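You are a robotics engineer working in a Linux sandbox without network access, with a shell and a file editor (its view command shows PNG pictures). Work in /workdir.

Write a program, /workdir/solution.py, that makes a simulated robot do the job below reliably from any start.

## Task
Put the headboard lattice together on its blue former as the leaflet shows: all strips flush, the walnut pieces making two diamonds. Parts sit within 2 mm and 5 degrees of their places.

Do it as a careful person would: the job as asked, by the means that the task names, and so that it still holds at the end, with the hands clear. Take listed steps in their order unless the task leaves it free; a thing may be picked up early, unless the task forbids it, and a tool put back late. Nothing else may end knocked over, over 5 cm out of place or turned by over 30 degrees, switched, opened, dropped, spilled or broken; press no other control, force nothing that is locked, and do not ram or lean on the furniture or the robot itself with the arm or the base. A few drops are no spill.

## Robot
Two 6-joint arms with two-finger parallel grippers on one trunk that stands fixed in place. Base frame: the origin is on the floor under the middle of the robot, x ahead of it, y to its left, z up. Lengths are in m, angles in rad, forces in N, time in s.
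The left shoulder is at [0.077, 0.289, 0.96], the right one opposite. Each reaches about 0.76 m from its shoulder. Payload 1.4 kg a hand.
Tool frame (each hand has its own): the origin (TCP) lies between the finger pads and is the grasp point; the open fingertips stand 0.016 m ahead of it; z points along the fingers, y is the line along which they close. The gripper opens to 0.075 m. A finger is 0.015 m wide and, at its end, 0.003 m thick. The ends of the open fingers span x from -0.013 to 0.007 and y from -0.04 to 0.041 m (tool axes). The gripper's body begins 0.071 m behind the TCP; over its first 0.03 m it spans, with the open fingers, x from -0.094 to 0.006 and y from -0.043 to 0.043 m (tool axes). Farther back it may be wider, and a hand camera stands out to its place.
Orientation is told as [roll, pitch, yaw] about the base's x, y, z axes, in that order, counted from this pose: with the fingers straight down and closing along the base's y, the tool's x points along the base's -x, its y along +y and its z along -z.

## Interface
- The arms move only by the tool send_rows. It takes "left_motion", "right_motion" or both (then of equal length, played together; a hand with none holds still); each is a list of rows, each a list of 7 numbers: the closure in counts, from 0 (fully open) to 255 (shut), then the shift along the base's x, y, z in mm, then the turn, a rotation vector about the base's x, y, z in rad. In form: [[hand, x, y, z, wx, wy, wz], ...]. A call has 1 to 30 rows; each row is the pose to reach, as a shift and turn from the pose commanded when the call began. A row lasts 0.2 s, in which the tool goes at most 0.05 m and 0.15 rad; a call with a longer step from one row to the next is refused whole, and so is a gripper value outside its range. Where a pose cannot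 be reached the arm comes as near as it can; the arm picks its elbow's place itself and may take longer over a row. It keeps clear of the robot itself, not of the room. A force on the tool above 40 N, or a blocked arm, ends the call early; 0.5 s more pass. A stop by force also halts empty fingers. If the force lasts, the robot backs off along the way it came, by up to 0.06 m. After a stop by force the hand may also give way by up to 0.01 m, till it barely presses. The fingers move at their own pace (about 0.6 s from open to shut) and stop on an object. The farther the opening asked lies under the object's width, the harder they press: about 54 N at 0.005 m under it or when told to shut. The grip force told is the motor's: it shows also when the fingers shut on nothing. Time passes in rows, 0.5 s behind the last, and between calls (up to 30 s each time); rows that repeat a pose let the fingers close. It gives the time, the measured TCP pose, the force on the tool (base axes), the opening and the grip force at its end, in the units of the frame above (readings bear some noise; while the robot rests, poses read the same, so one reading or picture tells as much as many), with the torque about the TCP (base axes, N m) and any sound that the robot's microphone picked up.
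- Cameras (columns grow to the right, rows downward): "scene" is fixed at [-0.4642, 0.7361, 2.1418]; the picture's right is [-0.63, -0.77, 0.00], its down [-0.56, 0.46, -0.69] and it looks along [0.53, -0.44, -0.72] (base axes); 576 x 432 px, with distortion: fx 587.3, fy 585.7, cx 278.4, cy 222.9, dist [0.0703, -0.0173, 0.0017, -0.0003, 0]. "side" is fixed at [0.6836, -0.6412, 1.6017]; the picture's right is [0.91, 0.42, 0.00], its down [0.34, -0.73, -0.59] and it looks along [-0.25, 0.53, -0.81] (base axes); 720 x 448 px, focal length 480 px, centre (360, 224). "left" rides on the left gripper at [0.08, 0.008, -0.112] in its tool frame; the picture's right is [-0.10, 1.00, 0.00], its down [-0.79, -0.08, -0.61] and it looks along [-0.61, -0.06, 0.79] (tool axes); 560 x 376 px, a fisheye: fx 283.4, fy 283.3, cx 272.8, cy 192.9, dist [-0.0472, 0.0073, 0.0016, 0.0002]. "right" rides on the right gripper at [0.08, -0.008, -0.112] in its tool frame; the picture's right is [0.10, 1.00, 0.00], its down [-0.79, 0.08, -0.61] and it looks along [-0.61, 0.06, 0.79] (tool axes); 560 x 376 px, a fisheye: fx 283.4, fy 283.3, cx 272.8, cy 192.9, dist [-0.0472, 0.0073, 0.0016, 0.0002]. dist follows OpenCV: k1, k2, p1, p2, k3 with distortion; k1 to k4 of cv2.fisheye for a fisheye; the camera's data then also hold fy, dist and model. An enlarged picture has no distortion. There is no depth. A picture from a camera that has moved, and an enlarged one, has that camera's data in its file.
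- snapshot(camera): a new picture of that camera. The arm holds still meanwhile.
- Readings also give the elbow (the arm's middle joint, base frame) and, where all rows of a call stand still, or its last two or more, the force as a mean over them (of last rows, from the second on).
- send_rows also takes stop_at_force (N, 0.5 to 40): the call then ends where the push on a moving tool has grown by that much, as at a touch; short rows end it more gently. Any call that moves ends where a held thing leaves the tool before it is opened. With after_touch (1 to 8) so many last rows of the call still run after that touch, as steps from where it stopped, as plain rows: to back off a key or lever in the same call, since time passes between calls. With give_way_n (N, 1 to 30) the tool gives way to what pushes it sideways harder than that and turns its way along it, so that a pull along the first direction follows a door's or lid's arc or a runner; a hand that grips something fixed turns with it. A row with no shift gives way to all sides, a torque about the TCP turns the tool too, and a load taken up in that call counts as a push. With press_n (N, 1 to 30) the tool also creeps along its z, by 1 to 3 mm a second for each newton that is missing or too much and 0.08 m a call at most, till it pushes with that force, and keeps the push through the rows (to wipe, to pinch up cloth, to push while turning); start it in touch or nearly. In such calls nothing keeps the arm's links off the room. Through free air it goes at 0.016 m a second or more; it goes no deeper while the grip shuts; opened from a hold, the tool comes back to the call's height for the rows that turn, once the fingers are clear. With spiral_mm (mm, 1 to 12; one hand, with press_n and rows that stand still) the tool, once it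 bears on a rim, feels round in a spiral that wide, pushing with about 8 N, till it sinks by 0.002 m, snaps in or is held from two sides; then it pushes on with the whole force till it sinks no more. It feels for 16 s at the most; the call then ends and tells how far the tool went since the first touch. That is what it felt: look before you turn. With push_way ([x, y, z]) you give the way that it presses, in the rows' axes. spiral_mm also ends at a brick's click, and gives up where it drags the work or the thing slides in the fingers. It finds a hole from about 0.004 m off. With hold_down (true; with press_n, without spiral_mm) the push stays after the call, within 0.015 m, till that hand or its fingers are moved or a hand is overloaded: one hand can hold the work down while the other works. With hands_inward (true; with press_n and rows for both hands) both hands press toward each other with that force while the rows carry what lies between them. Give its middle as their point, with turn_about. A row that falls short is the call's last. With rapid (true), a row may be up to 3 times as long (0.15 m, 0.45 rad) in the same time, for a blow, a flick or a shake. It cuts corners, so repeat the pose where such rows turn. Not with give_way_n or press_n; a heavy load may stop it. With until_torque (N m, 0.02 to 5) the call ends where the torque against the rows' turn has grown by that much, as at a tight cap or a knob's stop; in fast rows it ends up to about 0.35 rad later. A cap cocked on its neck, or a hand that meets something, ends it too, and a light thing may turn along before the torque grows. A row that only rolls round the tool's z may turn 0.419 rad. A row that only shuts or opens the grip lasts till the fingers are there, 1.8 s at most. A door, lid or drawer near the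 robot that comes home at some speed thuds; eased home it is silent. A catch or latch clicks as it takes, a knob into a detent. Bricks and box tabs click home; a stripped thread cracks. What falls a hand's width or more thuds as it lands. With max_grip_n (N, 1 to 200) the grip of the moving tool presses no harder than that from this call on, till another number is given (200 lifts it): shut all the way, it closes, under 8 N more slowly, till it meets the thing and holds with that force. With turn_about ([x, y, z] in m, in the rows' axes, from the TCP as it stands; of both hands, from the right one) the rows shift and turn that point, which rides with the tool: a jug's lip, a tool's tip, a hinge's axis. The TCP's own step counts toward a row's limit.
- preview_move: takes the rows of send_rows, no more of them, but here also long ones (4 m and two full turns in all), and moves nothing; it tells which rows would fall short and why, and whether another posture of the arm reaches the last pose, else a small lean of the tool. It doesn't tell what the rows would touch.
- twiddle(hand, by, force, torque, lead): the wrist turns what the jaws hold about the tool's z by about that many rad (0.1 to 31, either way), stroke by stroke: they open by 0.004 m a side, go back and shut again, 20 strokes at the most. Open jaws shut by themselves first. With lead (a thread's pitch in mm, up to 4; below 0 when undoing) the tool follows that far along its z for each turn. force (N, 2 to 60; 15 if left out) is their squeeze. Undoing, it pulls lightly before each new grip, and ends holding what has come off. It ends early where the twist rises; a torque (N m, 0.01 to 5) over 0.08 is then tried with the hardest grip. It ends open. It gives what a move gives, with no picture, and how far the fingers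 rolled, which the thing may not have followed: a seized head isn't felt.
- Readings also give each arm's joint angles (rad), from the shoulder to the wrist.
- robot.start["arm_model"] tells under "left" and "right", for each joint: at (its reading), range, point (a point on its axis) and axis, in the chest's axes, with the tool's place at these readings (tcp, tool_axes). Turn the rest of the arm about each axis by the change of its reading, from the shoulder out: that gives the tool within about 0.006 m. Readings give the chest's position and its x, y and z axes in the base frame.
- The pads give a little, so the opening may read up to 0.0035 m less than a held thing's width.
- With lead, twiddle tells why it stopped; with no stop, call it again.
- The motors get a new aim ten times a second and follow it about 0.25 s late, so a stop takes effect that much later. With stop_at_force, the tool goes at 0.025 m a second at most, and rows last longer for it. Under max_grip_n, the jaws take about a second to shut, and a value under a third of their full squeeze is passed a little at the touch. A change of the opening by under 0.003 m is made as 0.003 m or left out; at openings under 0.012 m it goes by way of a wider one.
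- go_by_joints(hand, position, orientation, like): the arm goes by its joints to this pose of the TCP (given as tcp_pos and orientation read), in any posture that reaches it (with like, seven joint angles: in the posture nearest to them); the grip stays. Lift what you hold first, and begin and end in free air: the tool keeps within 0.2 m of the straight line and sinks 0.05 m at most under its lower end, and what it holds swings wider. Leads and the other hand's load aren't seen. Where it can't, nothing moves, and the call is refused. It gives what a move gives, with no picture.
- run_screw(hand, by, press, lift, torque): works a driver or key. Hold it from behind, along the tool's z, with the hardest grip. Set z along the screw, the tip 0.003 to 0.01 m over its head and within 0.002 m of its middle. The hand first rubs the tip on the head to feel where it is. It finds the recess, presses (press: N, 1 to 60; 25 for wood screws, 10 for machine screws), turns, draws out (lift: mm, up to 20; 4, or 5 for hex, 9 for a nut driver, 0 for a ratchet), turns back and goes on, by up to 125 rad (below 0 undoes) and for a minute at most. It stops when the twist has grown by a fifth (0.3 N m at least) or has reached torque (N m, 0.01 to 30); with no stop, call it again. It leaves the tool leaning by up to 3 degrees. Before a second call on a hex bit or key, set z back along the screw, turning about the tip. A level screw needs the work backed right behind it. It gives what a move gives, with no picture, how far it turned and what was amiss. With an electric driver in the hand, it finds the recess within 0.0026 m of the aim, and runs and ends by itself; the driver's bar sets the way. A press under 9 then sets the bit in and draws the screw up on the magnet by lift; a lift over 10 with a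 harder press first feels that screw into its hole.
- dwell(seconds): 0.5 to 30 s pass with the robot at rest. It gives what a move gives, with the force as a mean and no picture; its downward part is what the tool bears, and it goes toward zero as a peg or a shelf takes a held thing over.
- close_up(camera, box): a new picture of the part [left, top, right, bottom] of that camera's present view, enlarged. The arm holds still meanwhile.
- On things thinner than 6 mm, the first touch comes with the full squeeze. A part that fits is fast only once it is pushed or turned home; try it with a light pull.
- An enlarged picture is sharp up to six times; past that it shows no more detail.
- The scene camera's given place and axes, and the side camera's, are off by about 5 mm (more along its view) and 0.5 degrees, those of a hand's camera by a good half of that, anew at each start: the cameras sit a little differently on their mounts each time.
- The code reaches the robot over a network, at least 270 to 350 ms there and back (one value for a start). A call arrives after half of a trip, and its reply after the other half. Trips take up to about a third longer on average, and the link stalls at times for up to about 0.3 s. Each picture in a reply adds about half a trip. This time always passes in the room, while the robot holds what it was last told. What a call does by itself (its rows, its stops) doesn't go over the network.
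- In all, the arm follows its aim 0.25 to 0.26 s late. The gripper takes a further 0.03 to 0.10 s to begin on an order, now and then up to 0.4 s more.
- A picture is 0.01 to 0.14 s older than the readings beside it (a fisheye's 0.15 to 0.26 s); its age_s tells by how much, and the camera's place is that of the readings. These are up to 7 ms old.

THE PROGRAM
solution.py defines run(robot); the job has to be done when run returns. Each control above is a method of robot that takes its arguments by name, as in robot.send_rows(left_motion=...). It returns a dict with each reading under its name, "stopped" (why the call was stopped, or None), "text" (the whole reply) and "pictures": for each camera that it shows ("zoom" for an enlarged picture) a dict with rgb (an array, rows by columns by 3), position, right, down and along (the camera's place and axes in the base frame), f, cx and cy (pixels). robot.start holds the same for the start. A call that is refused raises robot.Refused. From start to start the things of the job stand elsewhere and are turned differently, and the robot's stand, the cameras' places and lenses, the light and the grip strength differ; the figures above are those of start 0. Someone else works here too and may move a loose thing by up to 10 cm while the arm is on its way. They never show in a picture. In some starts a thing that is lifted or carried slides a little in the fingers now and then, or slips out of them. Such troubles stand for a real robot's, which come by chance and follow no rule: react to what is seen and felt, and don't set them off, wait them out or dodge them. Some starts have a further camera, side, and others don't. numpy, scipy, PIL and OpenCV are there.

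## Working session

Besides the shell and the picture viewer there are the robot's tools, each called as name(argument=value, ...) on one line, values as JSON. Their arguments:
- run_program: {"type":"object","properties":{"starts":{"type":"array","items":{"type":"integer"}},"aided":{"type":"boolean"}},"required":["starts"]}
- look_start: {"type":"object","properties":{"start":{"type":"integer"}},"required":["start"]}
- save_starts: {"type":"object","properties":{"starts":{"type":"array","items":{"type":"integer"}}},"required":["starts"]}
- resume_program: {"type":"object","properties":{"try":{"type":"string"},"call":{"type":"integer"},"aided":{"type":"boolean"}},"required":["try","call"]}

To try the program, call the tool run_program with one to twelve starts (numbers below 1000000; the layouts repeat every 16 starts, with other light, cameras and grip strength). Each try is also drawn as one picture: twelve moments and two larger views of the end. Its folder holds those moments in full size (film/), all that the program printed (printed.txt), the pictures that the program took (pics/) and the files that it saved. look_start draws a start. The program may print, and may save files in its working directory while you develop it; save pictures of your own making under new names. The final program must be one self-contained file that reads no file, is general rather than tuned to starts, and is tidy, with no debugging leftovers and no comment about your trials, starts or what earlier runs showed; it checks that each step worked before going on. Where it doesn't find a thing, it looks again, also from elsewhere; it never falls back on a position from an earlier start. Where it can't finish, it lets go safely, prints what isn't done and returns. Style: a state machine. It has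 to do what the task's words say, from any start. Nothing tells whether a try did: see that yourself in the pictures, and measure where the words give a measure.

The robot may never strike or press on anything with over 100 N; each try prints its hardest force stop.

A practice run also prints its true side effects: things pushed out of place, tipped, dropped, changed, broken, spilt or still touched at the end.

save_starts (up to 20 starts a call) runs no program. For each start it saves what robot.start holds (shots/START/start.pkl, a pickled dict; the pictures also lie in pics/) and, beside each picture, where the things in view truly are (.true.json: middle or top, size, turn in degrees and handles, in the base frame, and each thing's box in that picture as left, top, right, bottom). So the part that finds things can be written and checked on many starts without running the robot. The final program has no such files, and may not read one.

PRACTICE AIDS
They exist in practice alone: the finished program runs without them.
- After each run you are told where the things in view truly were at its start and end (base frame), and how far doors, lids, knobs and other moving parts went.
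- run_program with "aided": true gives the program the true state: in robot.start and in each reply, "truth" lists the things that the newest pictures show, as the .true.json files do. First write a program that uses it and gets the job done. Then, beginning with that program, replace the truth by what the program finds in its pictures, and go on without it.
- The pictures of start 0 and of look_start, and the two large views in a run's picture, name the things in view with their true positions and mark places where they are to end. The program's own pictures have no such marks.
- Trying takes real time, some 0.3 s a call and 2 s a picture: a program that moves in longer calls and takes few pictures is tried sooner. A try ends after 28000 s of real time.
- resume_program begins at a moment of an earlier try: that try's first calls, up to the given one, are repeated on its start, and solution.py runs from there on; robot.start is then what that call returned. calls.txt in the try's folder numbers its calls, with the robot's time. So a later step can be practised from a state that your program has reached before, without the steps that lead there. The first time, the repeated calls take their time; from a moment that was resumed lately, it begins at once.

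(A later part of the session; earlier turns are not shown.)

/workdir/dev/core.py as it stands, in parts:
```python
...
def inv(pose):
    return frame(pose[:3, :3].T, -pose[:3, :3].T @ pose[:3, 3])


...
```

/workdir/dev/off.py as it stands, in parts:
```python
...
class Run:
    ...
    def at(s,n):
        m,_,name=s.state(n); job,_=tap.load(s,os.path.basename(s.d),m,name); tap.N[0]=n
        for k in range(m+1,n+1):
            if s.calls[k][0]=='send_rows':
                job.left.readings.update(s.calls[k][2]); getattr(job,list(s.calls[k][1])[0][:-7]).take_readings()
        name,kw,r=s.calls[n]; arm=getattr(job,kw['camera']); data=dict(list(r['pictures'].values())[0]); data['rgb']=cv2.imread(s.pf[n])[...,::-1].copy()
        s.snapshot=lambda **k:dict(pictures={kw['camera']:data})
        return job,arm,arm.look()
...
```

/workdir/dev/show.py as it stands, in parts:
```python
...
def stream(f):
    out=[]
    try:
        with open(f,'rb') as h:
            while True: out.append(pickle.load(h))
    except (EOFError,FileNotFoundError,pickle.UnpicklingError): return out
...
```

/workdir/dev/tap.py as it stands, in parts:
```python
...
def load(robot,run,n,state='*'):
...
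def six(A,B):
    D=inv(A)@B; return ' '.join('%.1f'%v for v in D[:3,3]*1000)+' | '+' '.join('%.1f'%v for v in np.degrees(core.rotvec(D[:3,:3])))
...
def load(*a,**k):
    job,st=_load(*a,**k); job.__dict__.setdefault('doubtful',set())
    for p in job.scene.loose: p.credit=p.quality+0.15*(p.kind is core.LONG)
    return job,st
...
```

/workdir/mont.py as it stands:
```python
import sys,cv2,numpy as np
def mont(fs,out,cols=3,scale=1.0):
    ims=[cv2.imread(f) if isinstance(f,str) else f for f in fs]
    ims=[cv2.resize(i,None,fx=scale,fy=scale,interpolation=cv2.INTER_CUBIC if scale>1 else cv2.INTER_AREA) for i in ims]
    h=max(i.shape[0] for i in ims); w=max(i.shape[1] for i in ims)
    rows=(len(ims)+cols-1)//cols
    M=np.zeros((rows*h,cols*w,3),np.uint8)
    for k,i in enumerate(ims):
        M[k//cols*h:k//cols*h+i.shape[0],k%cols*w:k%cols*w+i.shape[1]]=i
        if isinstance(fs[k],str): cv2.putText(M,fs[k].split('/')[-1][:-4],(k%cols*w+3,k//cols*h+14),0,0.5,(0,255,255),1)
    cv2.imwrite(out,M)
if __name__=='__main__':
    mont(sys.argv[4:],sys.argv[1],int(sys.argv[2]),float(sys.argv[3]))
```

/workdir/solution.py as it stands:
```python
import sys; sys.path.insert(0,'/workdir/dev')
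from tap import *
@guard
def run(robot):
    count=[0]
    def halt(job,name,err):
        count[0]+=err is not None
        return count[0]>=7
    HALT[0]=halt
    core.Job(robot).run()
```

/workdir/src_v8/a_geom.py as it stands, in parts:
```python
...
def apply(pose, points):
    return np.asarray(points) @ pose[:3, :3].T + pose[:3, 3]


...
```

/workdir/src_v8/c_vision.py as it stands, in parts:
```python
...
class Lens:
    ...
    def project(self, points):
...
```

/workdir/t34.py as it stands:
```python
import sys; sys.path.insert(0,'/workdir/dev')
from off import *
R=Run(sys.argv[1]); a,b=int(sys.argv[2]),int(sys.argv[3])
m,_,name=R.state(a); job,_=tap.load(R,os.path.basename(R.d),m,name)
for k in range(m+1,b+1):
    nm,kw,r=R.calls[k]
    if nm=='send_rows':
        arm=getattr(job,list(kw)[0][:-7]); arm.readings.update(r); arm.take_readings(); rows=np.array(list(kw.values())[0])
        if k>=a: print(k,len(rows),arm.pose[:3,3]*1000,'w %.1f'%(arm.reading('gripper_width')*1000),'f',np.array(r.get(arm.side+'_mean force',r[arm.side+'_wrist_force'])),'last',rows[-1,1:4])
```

```bash
cd /workdir && sed -n '/#432 TROUBLE/,+16p' runs/050_start67/out.txt | cut -c1-150; sed -n '/#216 TROUBLE/,+12p' runs/050_start75/out.txt | cut -c1-150; python dev/show.py 050:67 3 0.9 1 - 415 426 436 409 406 404
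```

```text
#432 TROUBLE in seat : the walnut piece does not go in
#432 RECOVER right t1115
#433 SEAT right t1115 walnut piece at x 35, y -35
#435  look  x-12.6 A  2.2  40.2 B  0.3  40.0 r  0.5  q 0.35 0.29 dF [0.2 0.3 2.3] dH -0.6 0.0 -0.2 | -0.0 -0.0 0.1
#437  play  x-14.0 A  1.0  14.2 B -1.1  15.1 r  0.5  f -0.5  3.3  0.3
#438  play  x-12.4 A  1.5   6.0 B -1.1  13.6 r -1.9  f  0.5 -5.2 -0.6
#439  play  x  4.9 A  0.8  13.5 B -1.8  19.4 r -2.1  f -2.9 -0.7 -0.0
#440  play  x -0.9 A -0.1   3.5 B  0.3   7.6 r  0.4  f -0.7  5.0  0.5
#441  play  x  0.8 A  0.3   3.2 B  0.7   3.8 r  0.2  f -0.5  3.1  1.4
#443 CHECK right t1147
#445  place walnut piece at x 35, y -35 None q 0.81 0.77
#445 INSPECT right t1148
#447  place walnut piece at x 35, y -35 [ 0.6 -0.2] q 0.95 0.96
#447 INSPECT right t1155
#449  place long strip at x 0, y 0 [0.2 0.1] q 0.92 0.92
#449 INSPECT right t1160
#451  place long strip at x -70, y 0 [0.1 0.5] q 0.94 0.94
#216 TROUBLE in seat : the short strip does not go in
#216 RECOVER left t511
#218 SEAT left t513 short strip at x 0, y 70
#220  look  x-12.1 A -3.0  45.2 B -3.0  44.1 r -4.6  q 0.87 0.85 dF [ 1.1  0.4 -0.4] dH 0.1 -0.1 -0.7 | 0.2 -0.0 0.1
#225  play  x-11.9 A -0.6  12.1 B -1.3  12.3 r -0.8  f  2.0 -1.2  1.6
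#226  play  x -0.1 A  0.4   3.9 B -0.1   4.0 r -0.2  f  0.2 -0.6  0.1
#227  play  x -0.2 A  0.9  -0.4 B  0.4  -0.3 r -0.2  f  0.8 -1.1  0.8
#229 CHECK left t544
#231  place short strip at x 0, y 70 [-0.3 -0.2] q 0.95 0.95
#231 CHOOSE 0.1s short strip [537 241 748 y-1 up1.0] along -35 dir [ 0.1  0.  -1. ]
#231 PICK left t546
#233  part  q 0.90 -0.2 2.6 0.7 | -0.1 0.5 0.3 
#235  part  q 0.89 -0.6 1.0 1.4 | 0.0 -0.3 0.1 
```

View /workdir/v/a.png

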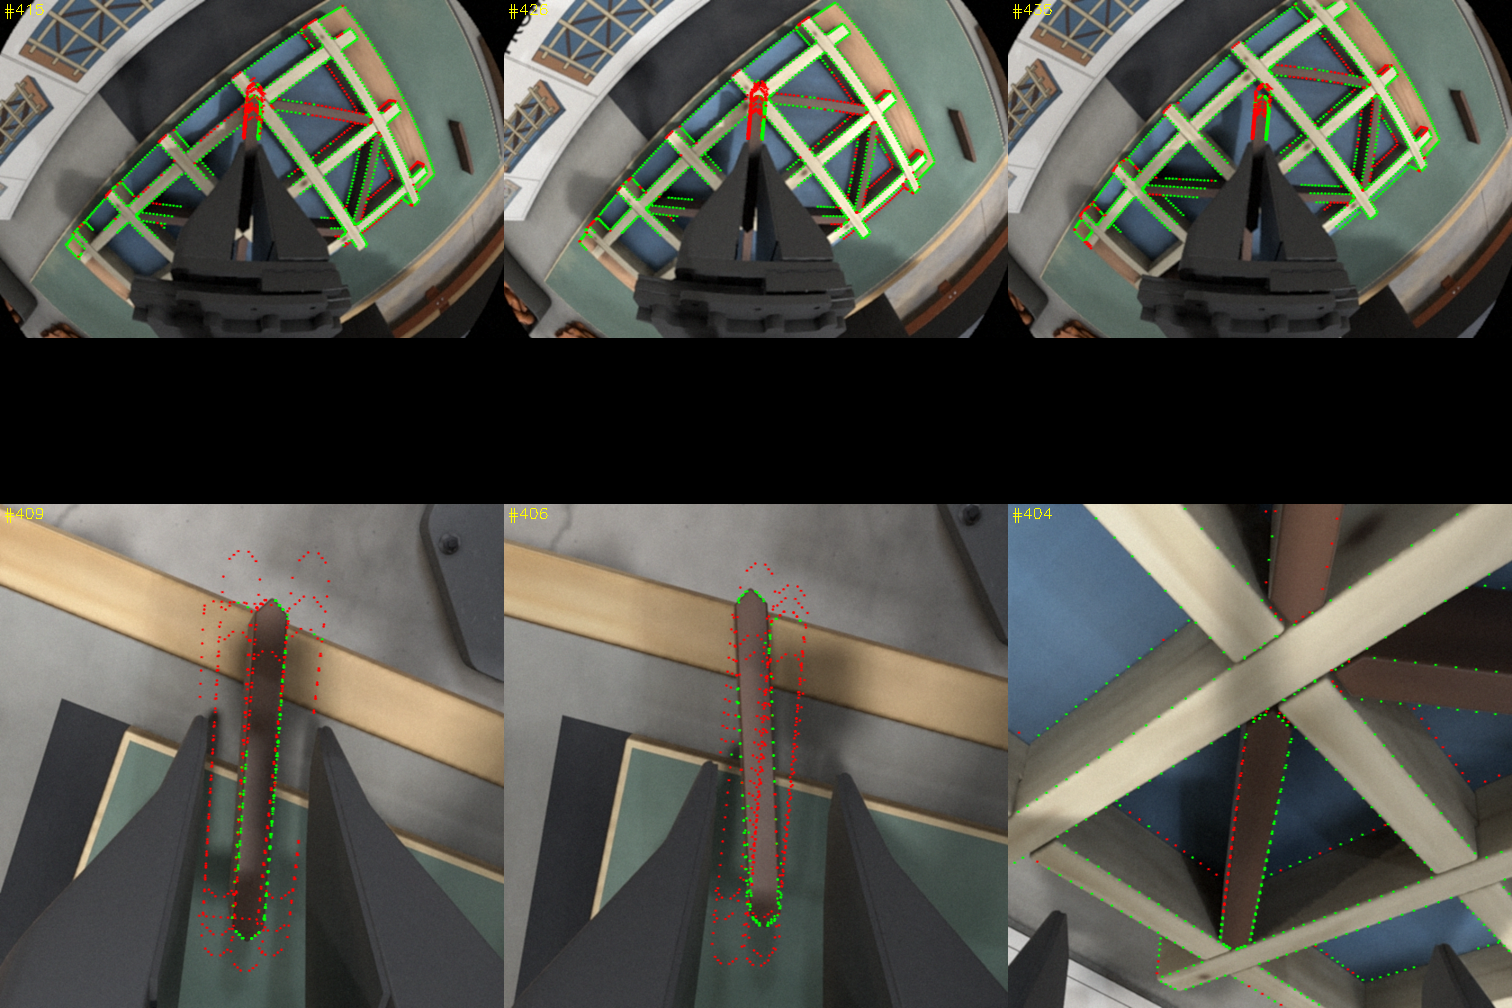

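```bash
cd /workdir && cat > t49.py <<'EOF'
import sys; sys.path.insert(0,'dev')
from off import *
from mont import mont
ims=[]
for spec in sys.argv[1:]:
    r,n=spec.rsplit(':',1); R=Run(r); n=int(n)
    job,arm,pic=R.at(n); load=job.load
    x0,y0,w=200,40,160
    im=cv2.resize(pic.rgb[y0:y0+w+90,x0:x0+w,::-1],None,fx=3,fy=3,interpolation=cv2.INTER_CUBIC)
    im=(255*(im/255.)**0.6).astype(np.uint8)
    uv=pic.lens.project(apply(inv(pic.pose)@load.pose,load.kind.shape.points))
    for u in uv: cv2.circle(im,(int((u[0]-x0+.5)*3),int((u[1]-y0+.5)*3)),1,(0,255,255),-1)
    fs=[f for f in stream(R.d+'/fits.pkl') if f['n']==n and f['name']=='diag']
    print(spec,six(np.eye(4),load.hold),[round(float(f['q']),2) for f in fs])
    ims.append(im)
mont(ims,'/workdir/v/a.png',3,1.0)
EOF
python t49.py 050:67:415 050:67:426 050:67:435
```

```text
050:67:415 -8.5 0.0 3.7 | -0.0 -159.7 -0.0 [0.48, 0.33, 0.47, 0.46, 0.47, 0.46, 0.3, 0.3, 0.24, 0.3, 0.31, 0.29, 0.57, 0.61, 0.48, 0.35, 0.41, 0.31, 0.28, 0.31, 0.22, 0.09]
050:67:426 -8.5 -0.3 12.0 | -0.2 -159.7 0.1 [0.46, 0.3, 0.46, 0.46, 0.46, 0.46, 0.31, 0.08, 0.28, 0.25, 0.28, 0.57, 0.64, 0.6, 0.46, 0.36, 0.22, 0.31, 0.26, 0.35, 0.29, 0.2]
050:67:435 -9.3 -0.7 14.6 | -0.3 -159.7 0.1 [0.48, 0.3, 0.35, 0.48, 0.49, 0.49, 0.36, 0.07, 0.28, 0.3, 0.3, 0.58, 0.68, 0.64, 0.48, 0.44, 0.23, 0.68, 0.35, 0.35, 0.29, 0.27]
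```

View /workdir/v/a.png

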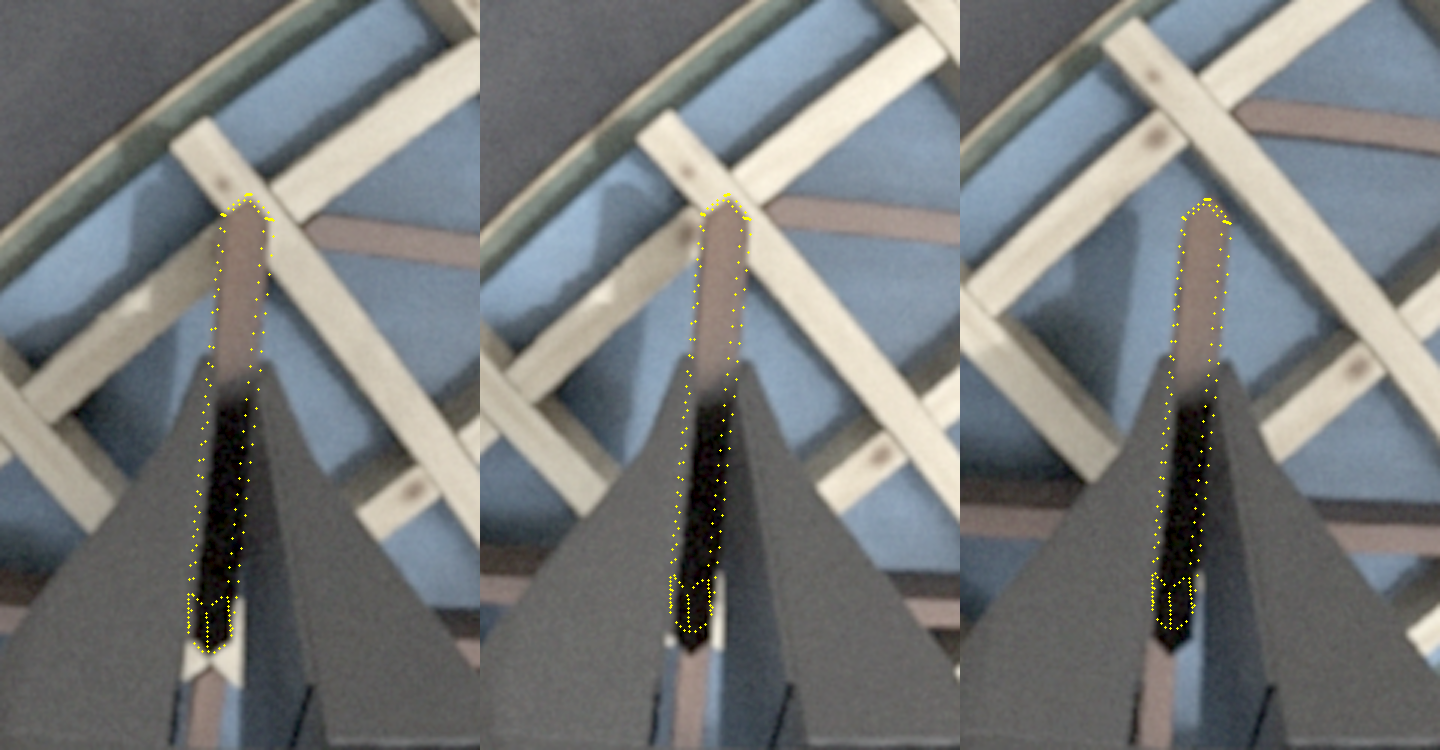

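```bash
cd /workdir && python t34.py 050:67 409 444 | cut -c1-150; python - <<'EOF'
import sys; sys.path.insert(0,'/workdir/dev')
from off import *
R=Run('050:67')
for n in (413,416,417,418,419,420,421,429,437,441):
    r=R.calls[n][2]; print(n,np.round(r['right_joint angles'],3),r['text'][:0], [k for k in r if 'reach' in k])
print(R.calls[419][2]['text'])
job,arm,pic=R.at(415); print(arm.limits.T, arm.errors.round(3))
EOF
ls runs/050_start67/film
```

```text
410 5 [ 263.3 -371.6  755.7] w 23.7 f [-0.5 -0.1  0.3] last [  1.4   0.7 -17.8]
411 2 [ 262.6 -371.4  755.2] w 7.0 f [ 0.6 -0.3  0.1] last [0. 0. 0.]
412 6 [ 262.1 -372.6  791.2] w 7.0 f [0.  0.2 0. ] last [ 0.3 -0.  40.5]
414 29 [561.8 -85.9 820.4] w 7.0 f [-0.8 -1.1  0.2] last [291.2 291.4  24.5]
416 4 [555.5 -89.2 811.5] w 7.0 f [-1.2 -0.9 -0.8] last [-3.4 -3.  -1.6]
417 6 [560.1 -88.1 822.2] w 7.0 f [-2.5 -1.1  0. ] last [3.4 0.2 7.7]
418 9 [559.6 -89.3 811.7] w 7.0 f [-0.2  0.  -0.3] last [ -1.1  -0.7 -15.2]
419 12 [559.7 -89.4 807.9] w 7.0 f [-2.2 -0.8  4. ] last [ -5.1  -0.  -23.1]
420 10 [559.2 -88.8 806.1] w 7.0 f [2.4 2.6 2.2] last [-0.2  0.1 10.1]
421 16 [541.1 -71.7 798.5] w 7.0 f [ 0.3 -1.   1.3] last [-20.5  20.9  -5.3]
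422 22 [538.  -73.2 817.8] w 7.0 f [-0.5  0.1 -1. ] last [ 6.7 -5.  32.2]
423 2 [538.2 -73.2 818. ] w 7.0 f [ 0.2  0.  -0.6] last [-0.   0.   0.3]
425 8 [558.7 -87.4 833. ] w 7.0 f [-1.4  0.2 -0.5] last [ 18.9 -16.1   6.7]
427 5 [558.3 -91.7 827.1] w 7.0 f [4.6 3.6 0.5] last [-0.3 -4.5 -6.2]
428 8 [558.1 -92.8 813.8] w 7.0 f [-0.6 -0.8  0.6] last [  0.6  -0.6 -12.3]
429 12 [558.6 -93.7 808.4] w 7.0 f [-1.7 -0.9  2.9] last [ -3.6   0.6 -17.4]
430 10 [559.7 -91.6 806.7] w 7.0 f [-3.6 -3.2  0.3] last [1.4 3.9 5.6]
431 16 [540.  -72.2 799.1] w 7.0 f [-2.3 -2.4  0.1] last [-20.8  20.7  -5. ]
432 22 [540.4 -76.6 820.9] w 7.0 f [-1.7 -1.3 -0.7] last [ 5.3 -5.4 32.1]
434 6 [541.2 -74.6 830. ] w 7.0 f [0.2 1.2 0.1] last [2.1 1.8 6.7]
436 8 [543.8 -73.9 821.2] w 7.0 f [ 0.2  0.  -0.3] last [  1.8   0.9 -12.2]
437 12 [541.7 -72.8 804.6] w 7.0 f [-2.6 -2.   0.3] last [ -3.1  -0.8 -20.1]
438 10 [542.4 -75.1 795. ] w 7.0 f [ 3.9  3.4 -0.6] last [ 2.4 -3.3 -2. ]
439 16 [555.  -86.4 801.8] w 7.0 f [-1.6  2.5 -0. ] last [ 21.6 -21.5   6.5]
440 29 [551.  -81.6 791.1] w 7.0 f [-4.  -3.1  0.5] last [-16.8  14.5 -19.4]
441 14 [551.2 -82.5 789.4] w 7.0 f [-2.5 -1.9  1.4] last [ 0.3  2.1 -5.1]
442 2 [551.3 -81.9 788.4] w 17.9 f [0.1 0.3 0.6] last [0. 0. 0.]
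443 7 [549.4 -83.1 819.2] w 17.9 f [ 1.2 -0.1 -1.1] last [-0.1 -0.  45.1]
444 2 [549.5 -82.3 821.6] w 74.6 f [-1.  -0.5 -0.5] last [0. 0. 0.]
00_0s.png
01_43s.png
02_78s.png
03_141s.png
04_217s.png
05_321s.png
06_404s.png
07_556s.png
08_775s.png
09_1020s.png
10_1133s.png
11_1305s.pngTraceback (most recent call last):
  File "<stdin>", line 5, in <module>
KeyError: 'right_joint angles'
```

```bash
cd /workdir && python - <<'EOF'
import sys; sys.path.insert(0,'/workdir/dev')
from off import *
R=Run('050:67')
for n in (414,416,417,418,419,420,421,429,437,441):
    r=R.calls[n][2]; print(n,np.round(r['right_joint angles'],3),[ (k,r[k]) for k in r if 'reach' in k or 'torque' in k and 'right' in k])
print(R.calls[419][2].get('text'))
job,arm,pic=R.at(415); print(arm.limits.T, arm.errors.round(3))
EOF
sed -n '/#445 INSPECT/,+30p' runs/050_start67/out.txt | cut -c1-120
```

```text
414 [ 0.6  1.1  0.   0.8  1.2  1.9 -1.9] [('right_wrist_torque', [-0.02, 0.06, -0.01])]
416 [ 0.6  1.1  0.   0.9  1.1  1.9 -1.9] [('right_wrist_torque', [0.0, 0.0, 0.05])]
417 [ 0.6  1.1  0.   0.9  1.1  1.9 -1.9] [('right_wrist_torque', [0.01, -0.03, 0.01])]
418 [ 0.6  1.1  0.   0.9  1.1  1.9 -1.9] [('right_wrist_torque', [-0.01, -0.01, 0.0])]
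419 [ 0.6  1.1  0.   0.9  1.1  1.9 -1.9] [('right_wrist_torque', [-0.09, -0.02, 0.02])]
420 [ 0.6  1.   0.   1.1  0.9  2.  -1.9] [('right_wrist_torque', [-0.05, 0.05, 0.01])]
421 [ 0.6  1.   0.   1.1  0.9  2.  -1.9] [('right_wrist_torque', [0.02, -0.01, -0.01])]
429 [ 0.6  1.1  0.   0.9  1.1  1.9 -1.8] [('right_wrist_torque', [-0.05, 0.02, 0.02])]
437 [ 0.6  1.1  0.   0.8  1.1  1.9 -1.8] [('right_wrist_torque', [-0.03, 0.0, -0.02])]
441 [ 0.6  1.1  0.   0.9  1.   1.9 -1.8] [('right_wrist_torque', [-0.04, -0.06, 0.04])]
clock: 1076.9
left_tcp_pos: [0.2753, 0.4731, 0.971]
left_orientation: [-0.003, -0.042, 0.529]
left_wrist_force: [-0.3, 0.0, 0.2]
left_mean force: [0.05, -0.01, -0.03]
left_wrist_torque: [0.03, -0.03, -0.01]
left_gripper_width: 0.02
left_grasp_force: 0.1
left_joint angles: [-0.661, 0.145, 0.0, 1.7, 1.257, 1.562, -0.133]
left_elbow: [0.106, 0.3361, 1.221]
right_tcp_pos: [0.5605, -0.0879, 0.8214]
right_orientation: [0.033, 0.38, 2.463]
right_wrist_force: [-0.9, -0.5, 3.7]
right_mean force: [-2.21, -0.78, 4.05]
right_wrist_torque: [-0.09, -0.02, 0.02]
right_gripper_width: 0.007
right_grasp_force: 49.9
right_joint angles: [0.585, 1.093, 0.0, 0.911, 1.051, 1.943, -1.888]
right_elbow: [0.272, -0.16, 1.0809]
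right joints allow a turn about the tool's z of: [0.698, 0.0]
chest position: [-0.0, -0.0, 0.9599]
chest axes: [[1.0, 0.0, 0.0001], [0.0, 1.0, 0.0], [-0.0001, 0.0, 1.0]]
[[-2.6 -1.5  0.  -1.5  0.  -2.1]
 [ 3.   2.1  3.1  1.5  3.1  2.1]] [ 0.  -0.   0.  -0.  -0.   0.1  0.   0.   0.1  0.  -0.   0.   0.   0.   0.   0. ]
#445 INSPECT right t1148
#447  place walnut piece at x 35, y -35 [ 0.6 -0.2] q 0.95 0.96
#447 INSPECT right t1155
#449  place long strip at x 0, y 0 [0.2 0.1] q 0.92 0.92
#449 INSPECT right t1160
#451  place long strip at x -70, y 0 [0.1 0.5] q 0.94 0.94
#451 INSPECT right t1164
#453  place short strip at x 0, y 70 [ 0.  -0.3] q 0.92 0.92
#453 INSPECT right t1171
#455  place short strip at x 0, y -70 [-0.3  0.1] q 0.84 0.83
#455 INSPECT right t1174
#457  place walnut piece at x -35, y -105 [ 0.1 -0.6] q 0.88 0.88
#457 CHOOSE 2.7s walnut piece [390 -297 744 y2 up1.0] along 0 dir [-0.1  0.  -1. ]
#457 PICK right t1178
#459  part  q 0.87 -0.0 -2.0 -1.5 | -0.2 -4.6 -1.0 
#462  part  q 0.79 1.7 0.4 -0.0 | -0.3 0.5 -0.1 
#466  took  w 7.3 0.4 0.0 0.9 | 0.0 0.2 0.0
#468 LAY_DOWN right t1197 walnut piece at x 35, y 105
#477 CHOOSE 0.3s walnut piece [458 -19 796 y136 up1.0] along 0 dir [-0.3  0.  -0.9]
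#477 PICK left t1227
#479  part  q 0.82 -3.7 1.7 -2.6 | 0.5 0.6 0.9 
#481  part  q 0.76 -0.8 -0.6 -1.3 | -0.1 -0.5 0.2 
#484  took  w 7.0 -0.7 0.0 1.3 | 0.0 0.1 0.0
#486 SEAT left t1244 walnut piece at x 35, y 105
#488  look  x -7.1 A  1.5  43.7 B -1.5  43.8 r -0.4  q 0.40 0.83 dF [ 1.8 -3.5 -1.9] dH 0.1 -0.1 -0.4 | 0.4 0.1 0.1
#492  play  x -9.1 A  1.6  18.9 B -0.6  18.3 r  0.3  f  2.9  0.8  1.9
#493  play  x -9.6 A  2.2  13.4 B  0.1  20.5 r -2.4  f -0.7 -0.3  2.6
#494  play  x  1.3 A  0.3   8.7 B -2.0  15.8 r -3.1  f -6.1 -0.8  0.0
#495  play  x  0.4 A  1.0   2.5 B  1.4   4.3 r -0.7  f  2.9  1.0  0.3
#496  play  x -0.3 A  1.0   0.4 B  1.2   0.4 r  0.0  f  2.3  0.8  0.8
#498 CHECK left t1278
```

```bash
cd /workdir && python t34.py 046:49 622 631 | cut -c1-150; python dev/show.py 046:49 2 0.9 0 - 624 626; grep -h "passed its limit" runs/04[0-9]*/out.txt runs/05*/out.txt | grep STOP | cut -c1-90; grep -l "passed its limit" runs/0[3-5]*/out.txt
```

```text
623 10 [ 464.2 -367.4  767.4] w 27.2 f [-0.5 -0.3  1. ] last [ -0.4   0.3 -11.5]
625 4 [ 461.9 -367.3  752.2] w 27.2 f [ 0.7 -0.7  1.9] last [ -1.9   0.1 -14.4]
627 5 [ 466.  -368.   741.1] w 27.2 f [-1.6  0.2  6.2] last [ -0.4  -0.2 -20.3]
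628 3 [ 468.8 -368.   740.8] w 27.2 f [-3.7  0.4  9.5] last [-3.9  0.7 -7.9]
629 7 [ 475.8 -370.4  738.4] w 27.2 f [ 0.1 -0.5 -0.2] last [ -6.5   0.7 -14.3]
630 6 [ 472.3 -369.7  776.5] w 27.2 f [ 0.   0.6 -0.4] last [ 0.   0.  40.5]
631 20 [ 420.4 -327.5  953.9] w 13.2 f [-1.6 -0.3 -0.2] last [-52.2  44.3 180.9]
#629 STOP stopped in row 7 (right hand): the force on the tool passed its limit at 40 N (t
runs/039_start39/out.txt
runs/046_start49/out.txt
```

View /workdir/v/a.png

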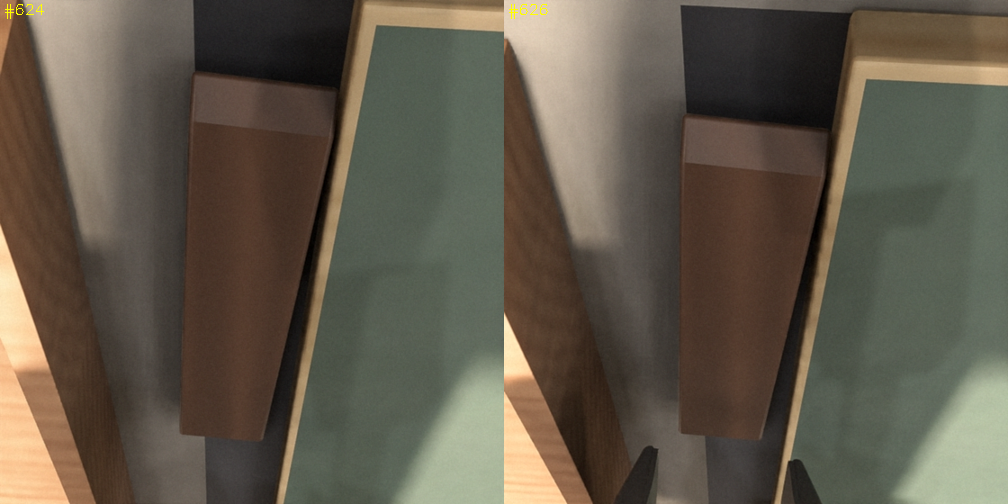

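```bash
cd /workdir && ls && wc -l src/* && cat src/doc.txt && cat mk_final.sh build.sh
```

```text
__pycache__
build.sh
dev
ed.py
lay.py
lay2.py
mk_final.sh
mont.py
pics
runs
shots
solution.py
src
src_v1
src_v2
src_v3
src_v4
src_v5
src_v6
src_v7
src_v8
start0
t1.py
t10.py
t11.py
t12.py
t13.py
t14.py
t15.py
t16.py
t17.py
t18.py
t19.py
t2.py
t20.py
t21.py
t22.py
t23.py
t24.py
t25.py
t26.py
t27.py
t28.py
t29.py
t3.py
t30.py
t31.py
t32.py
t33.py
t34.py
t35.py
t36.py
t37.py
t38.py
t39.py
t4.py
t40.py
t41.py
t42.py
t43.py
t44.py
t45.py
t46.py
t47.py
t48.py
t49.py
t5.py
t6.py
t7.py
t8.py
t9.py
tones.pkl
v
   112 src/a_geom.py
   141 src/b_shapes.py
   314 src/c_vision.py
   253 src/d_arm.py
     9 src/doc.txt
    62 src/e_cal.py
   256 src/f_scene.py
   195 src/g_seat.py
   314 src/h_plan.py
   465 src/i_job.py
  2121 total
"""Puts the headboard lattice together on its blue former.

The order is the leaflet's: three long strips, notches up, into the combs; five short strips, notches down,
across them; then two rows of walnut pieces, which make two diamonds.

Both arms first learn their own errors from the former. Parts are found and measured by fitting their edges
in the hand cameras' pictures, guided into place by touch, and then seen to sit flush. The Job class is the
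state machine.
"""
#!/bin/bash
cd /workdir; ./build.sh; (cat src/doc.txt; grep -v '# DEV' dev/core.py) > solution.py; python -m py_compile solution.py && wc -l solution.py
#!/bin/bash
cd /workdir; cat src/[a-z]_*.py > dev/core.py
```

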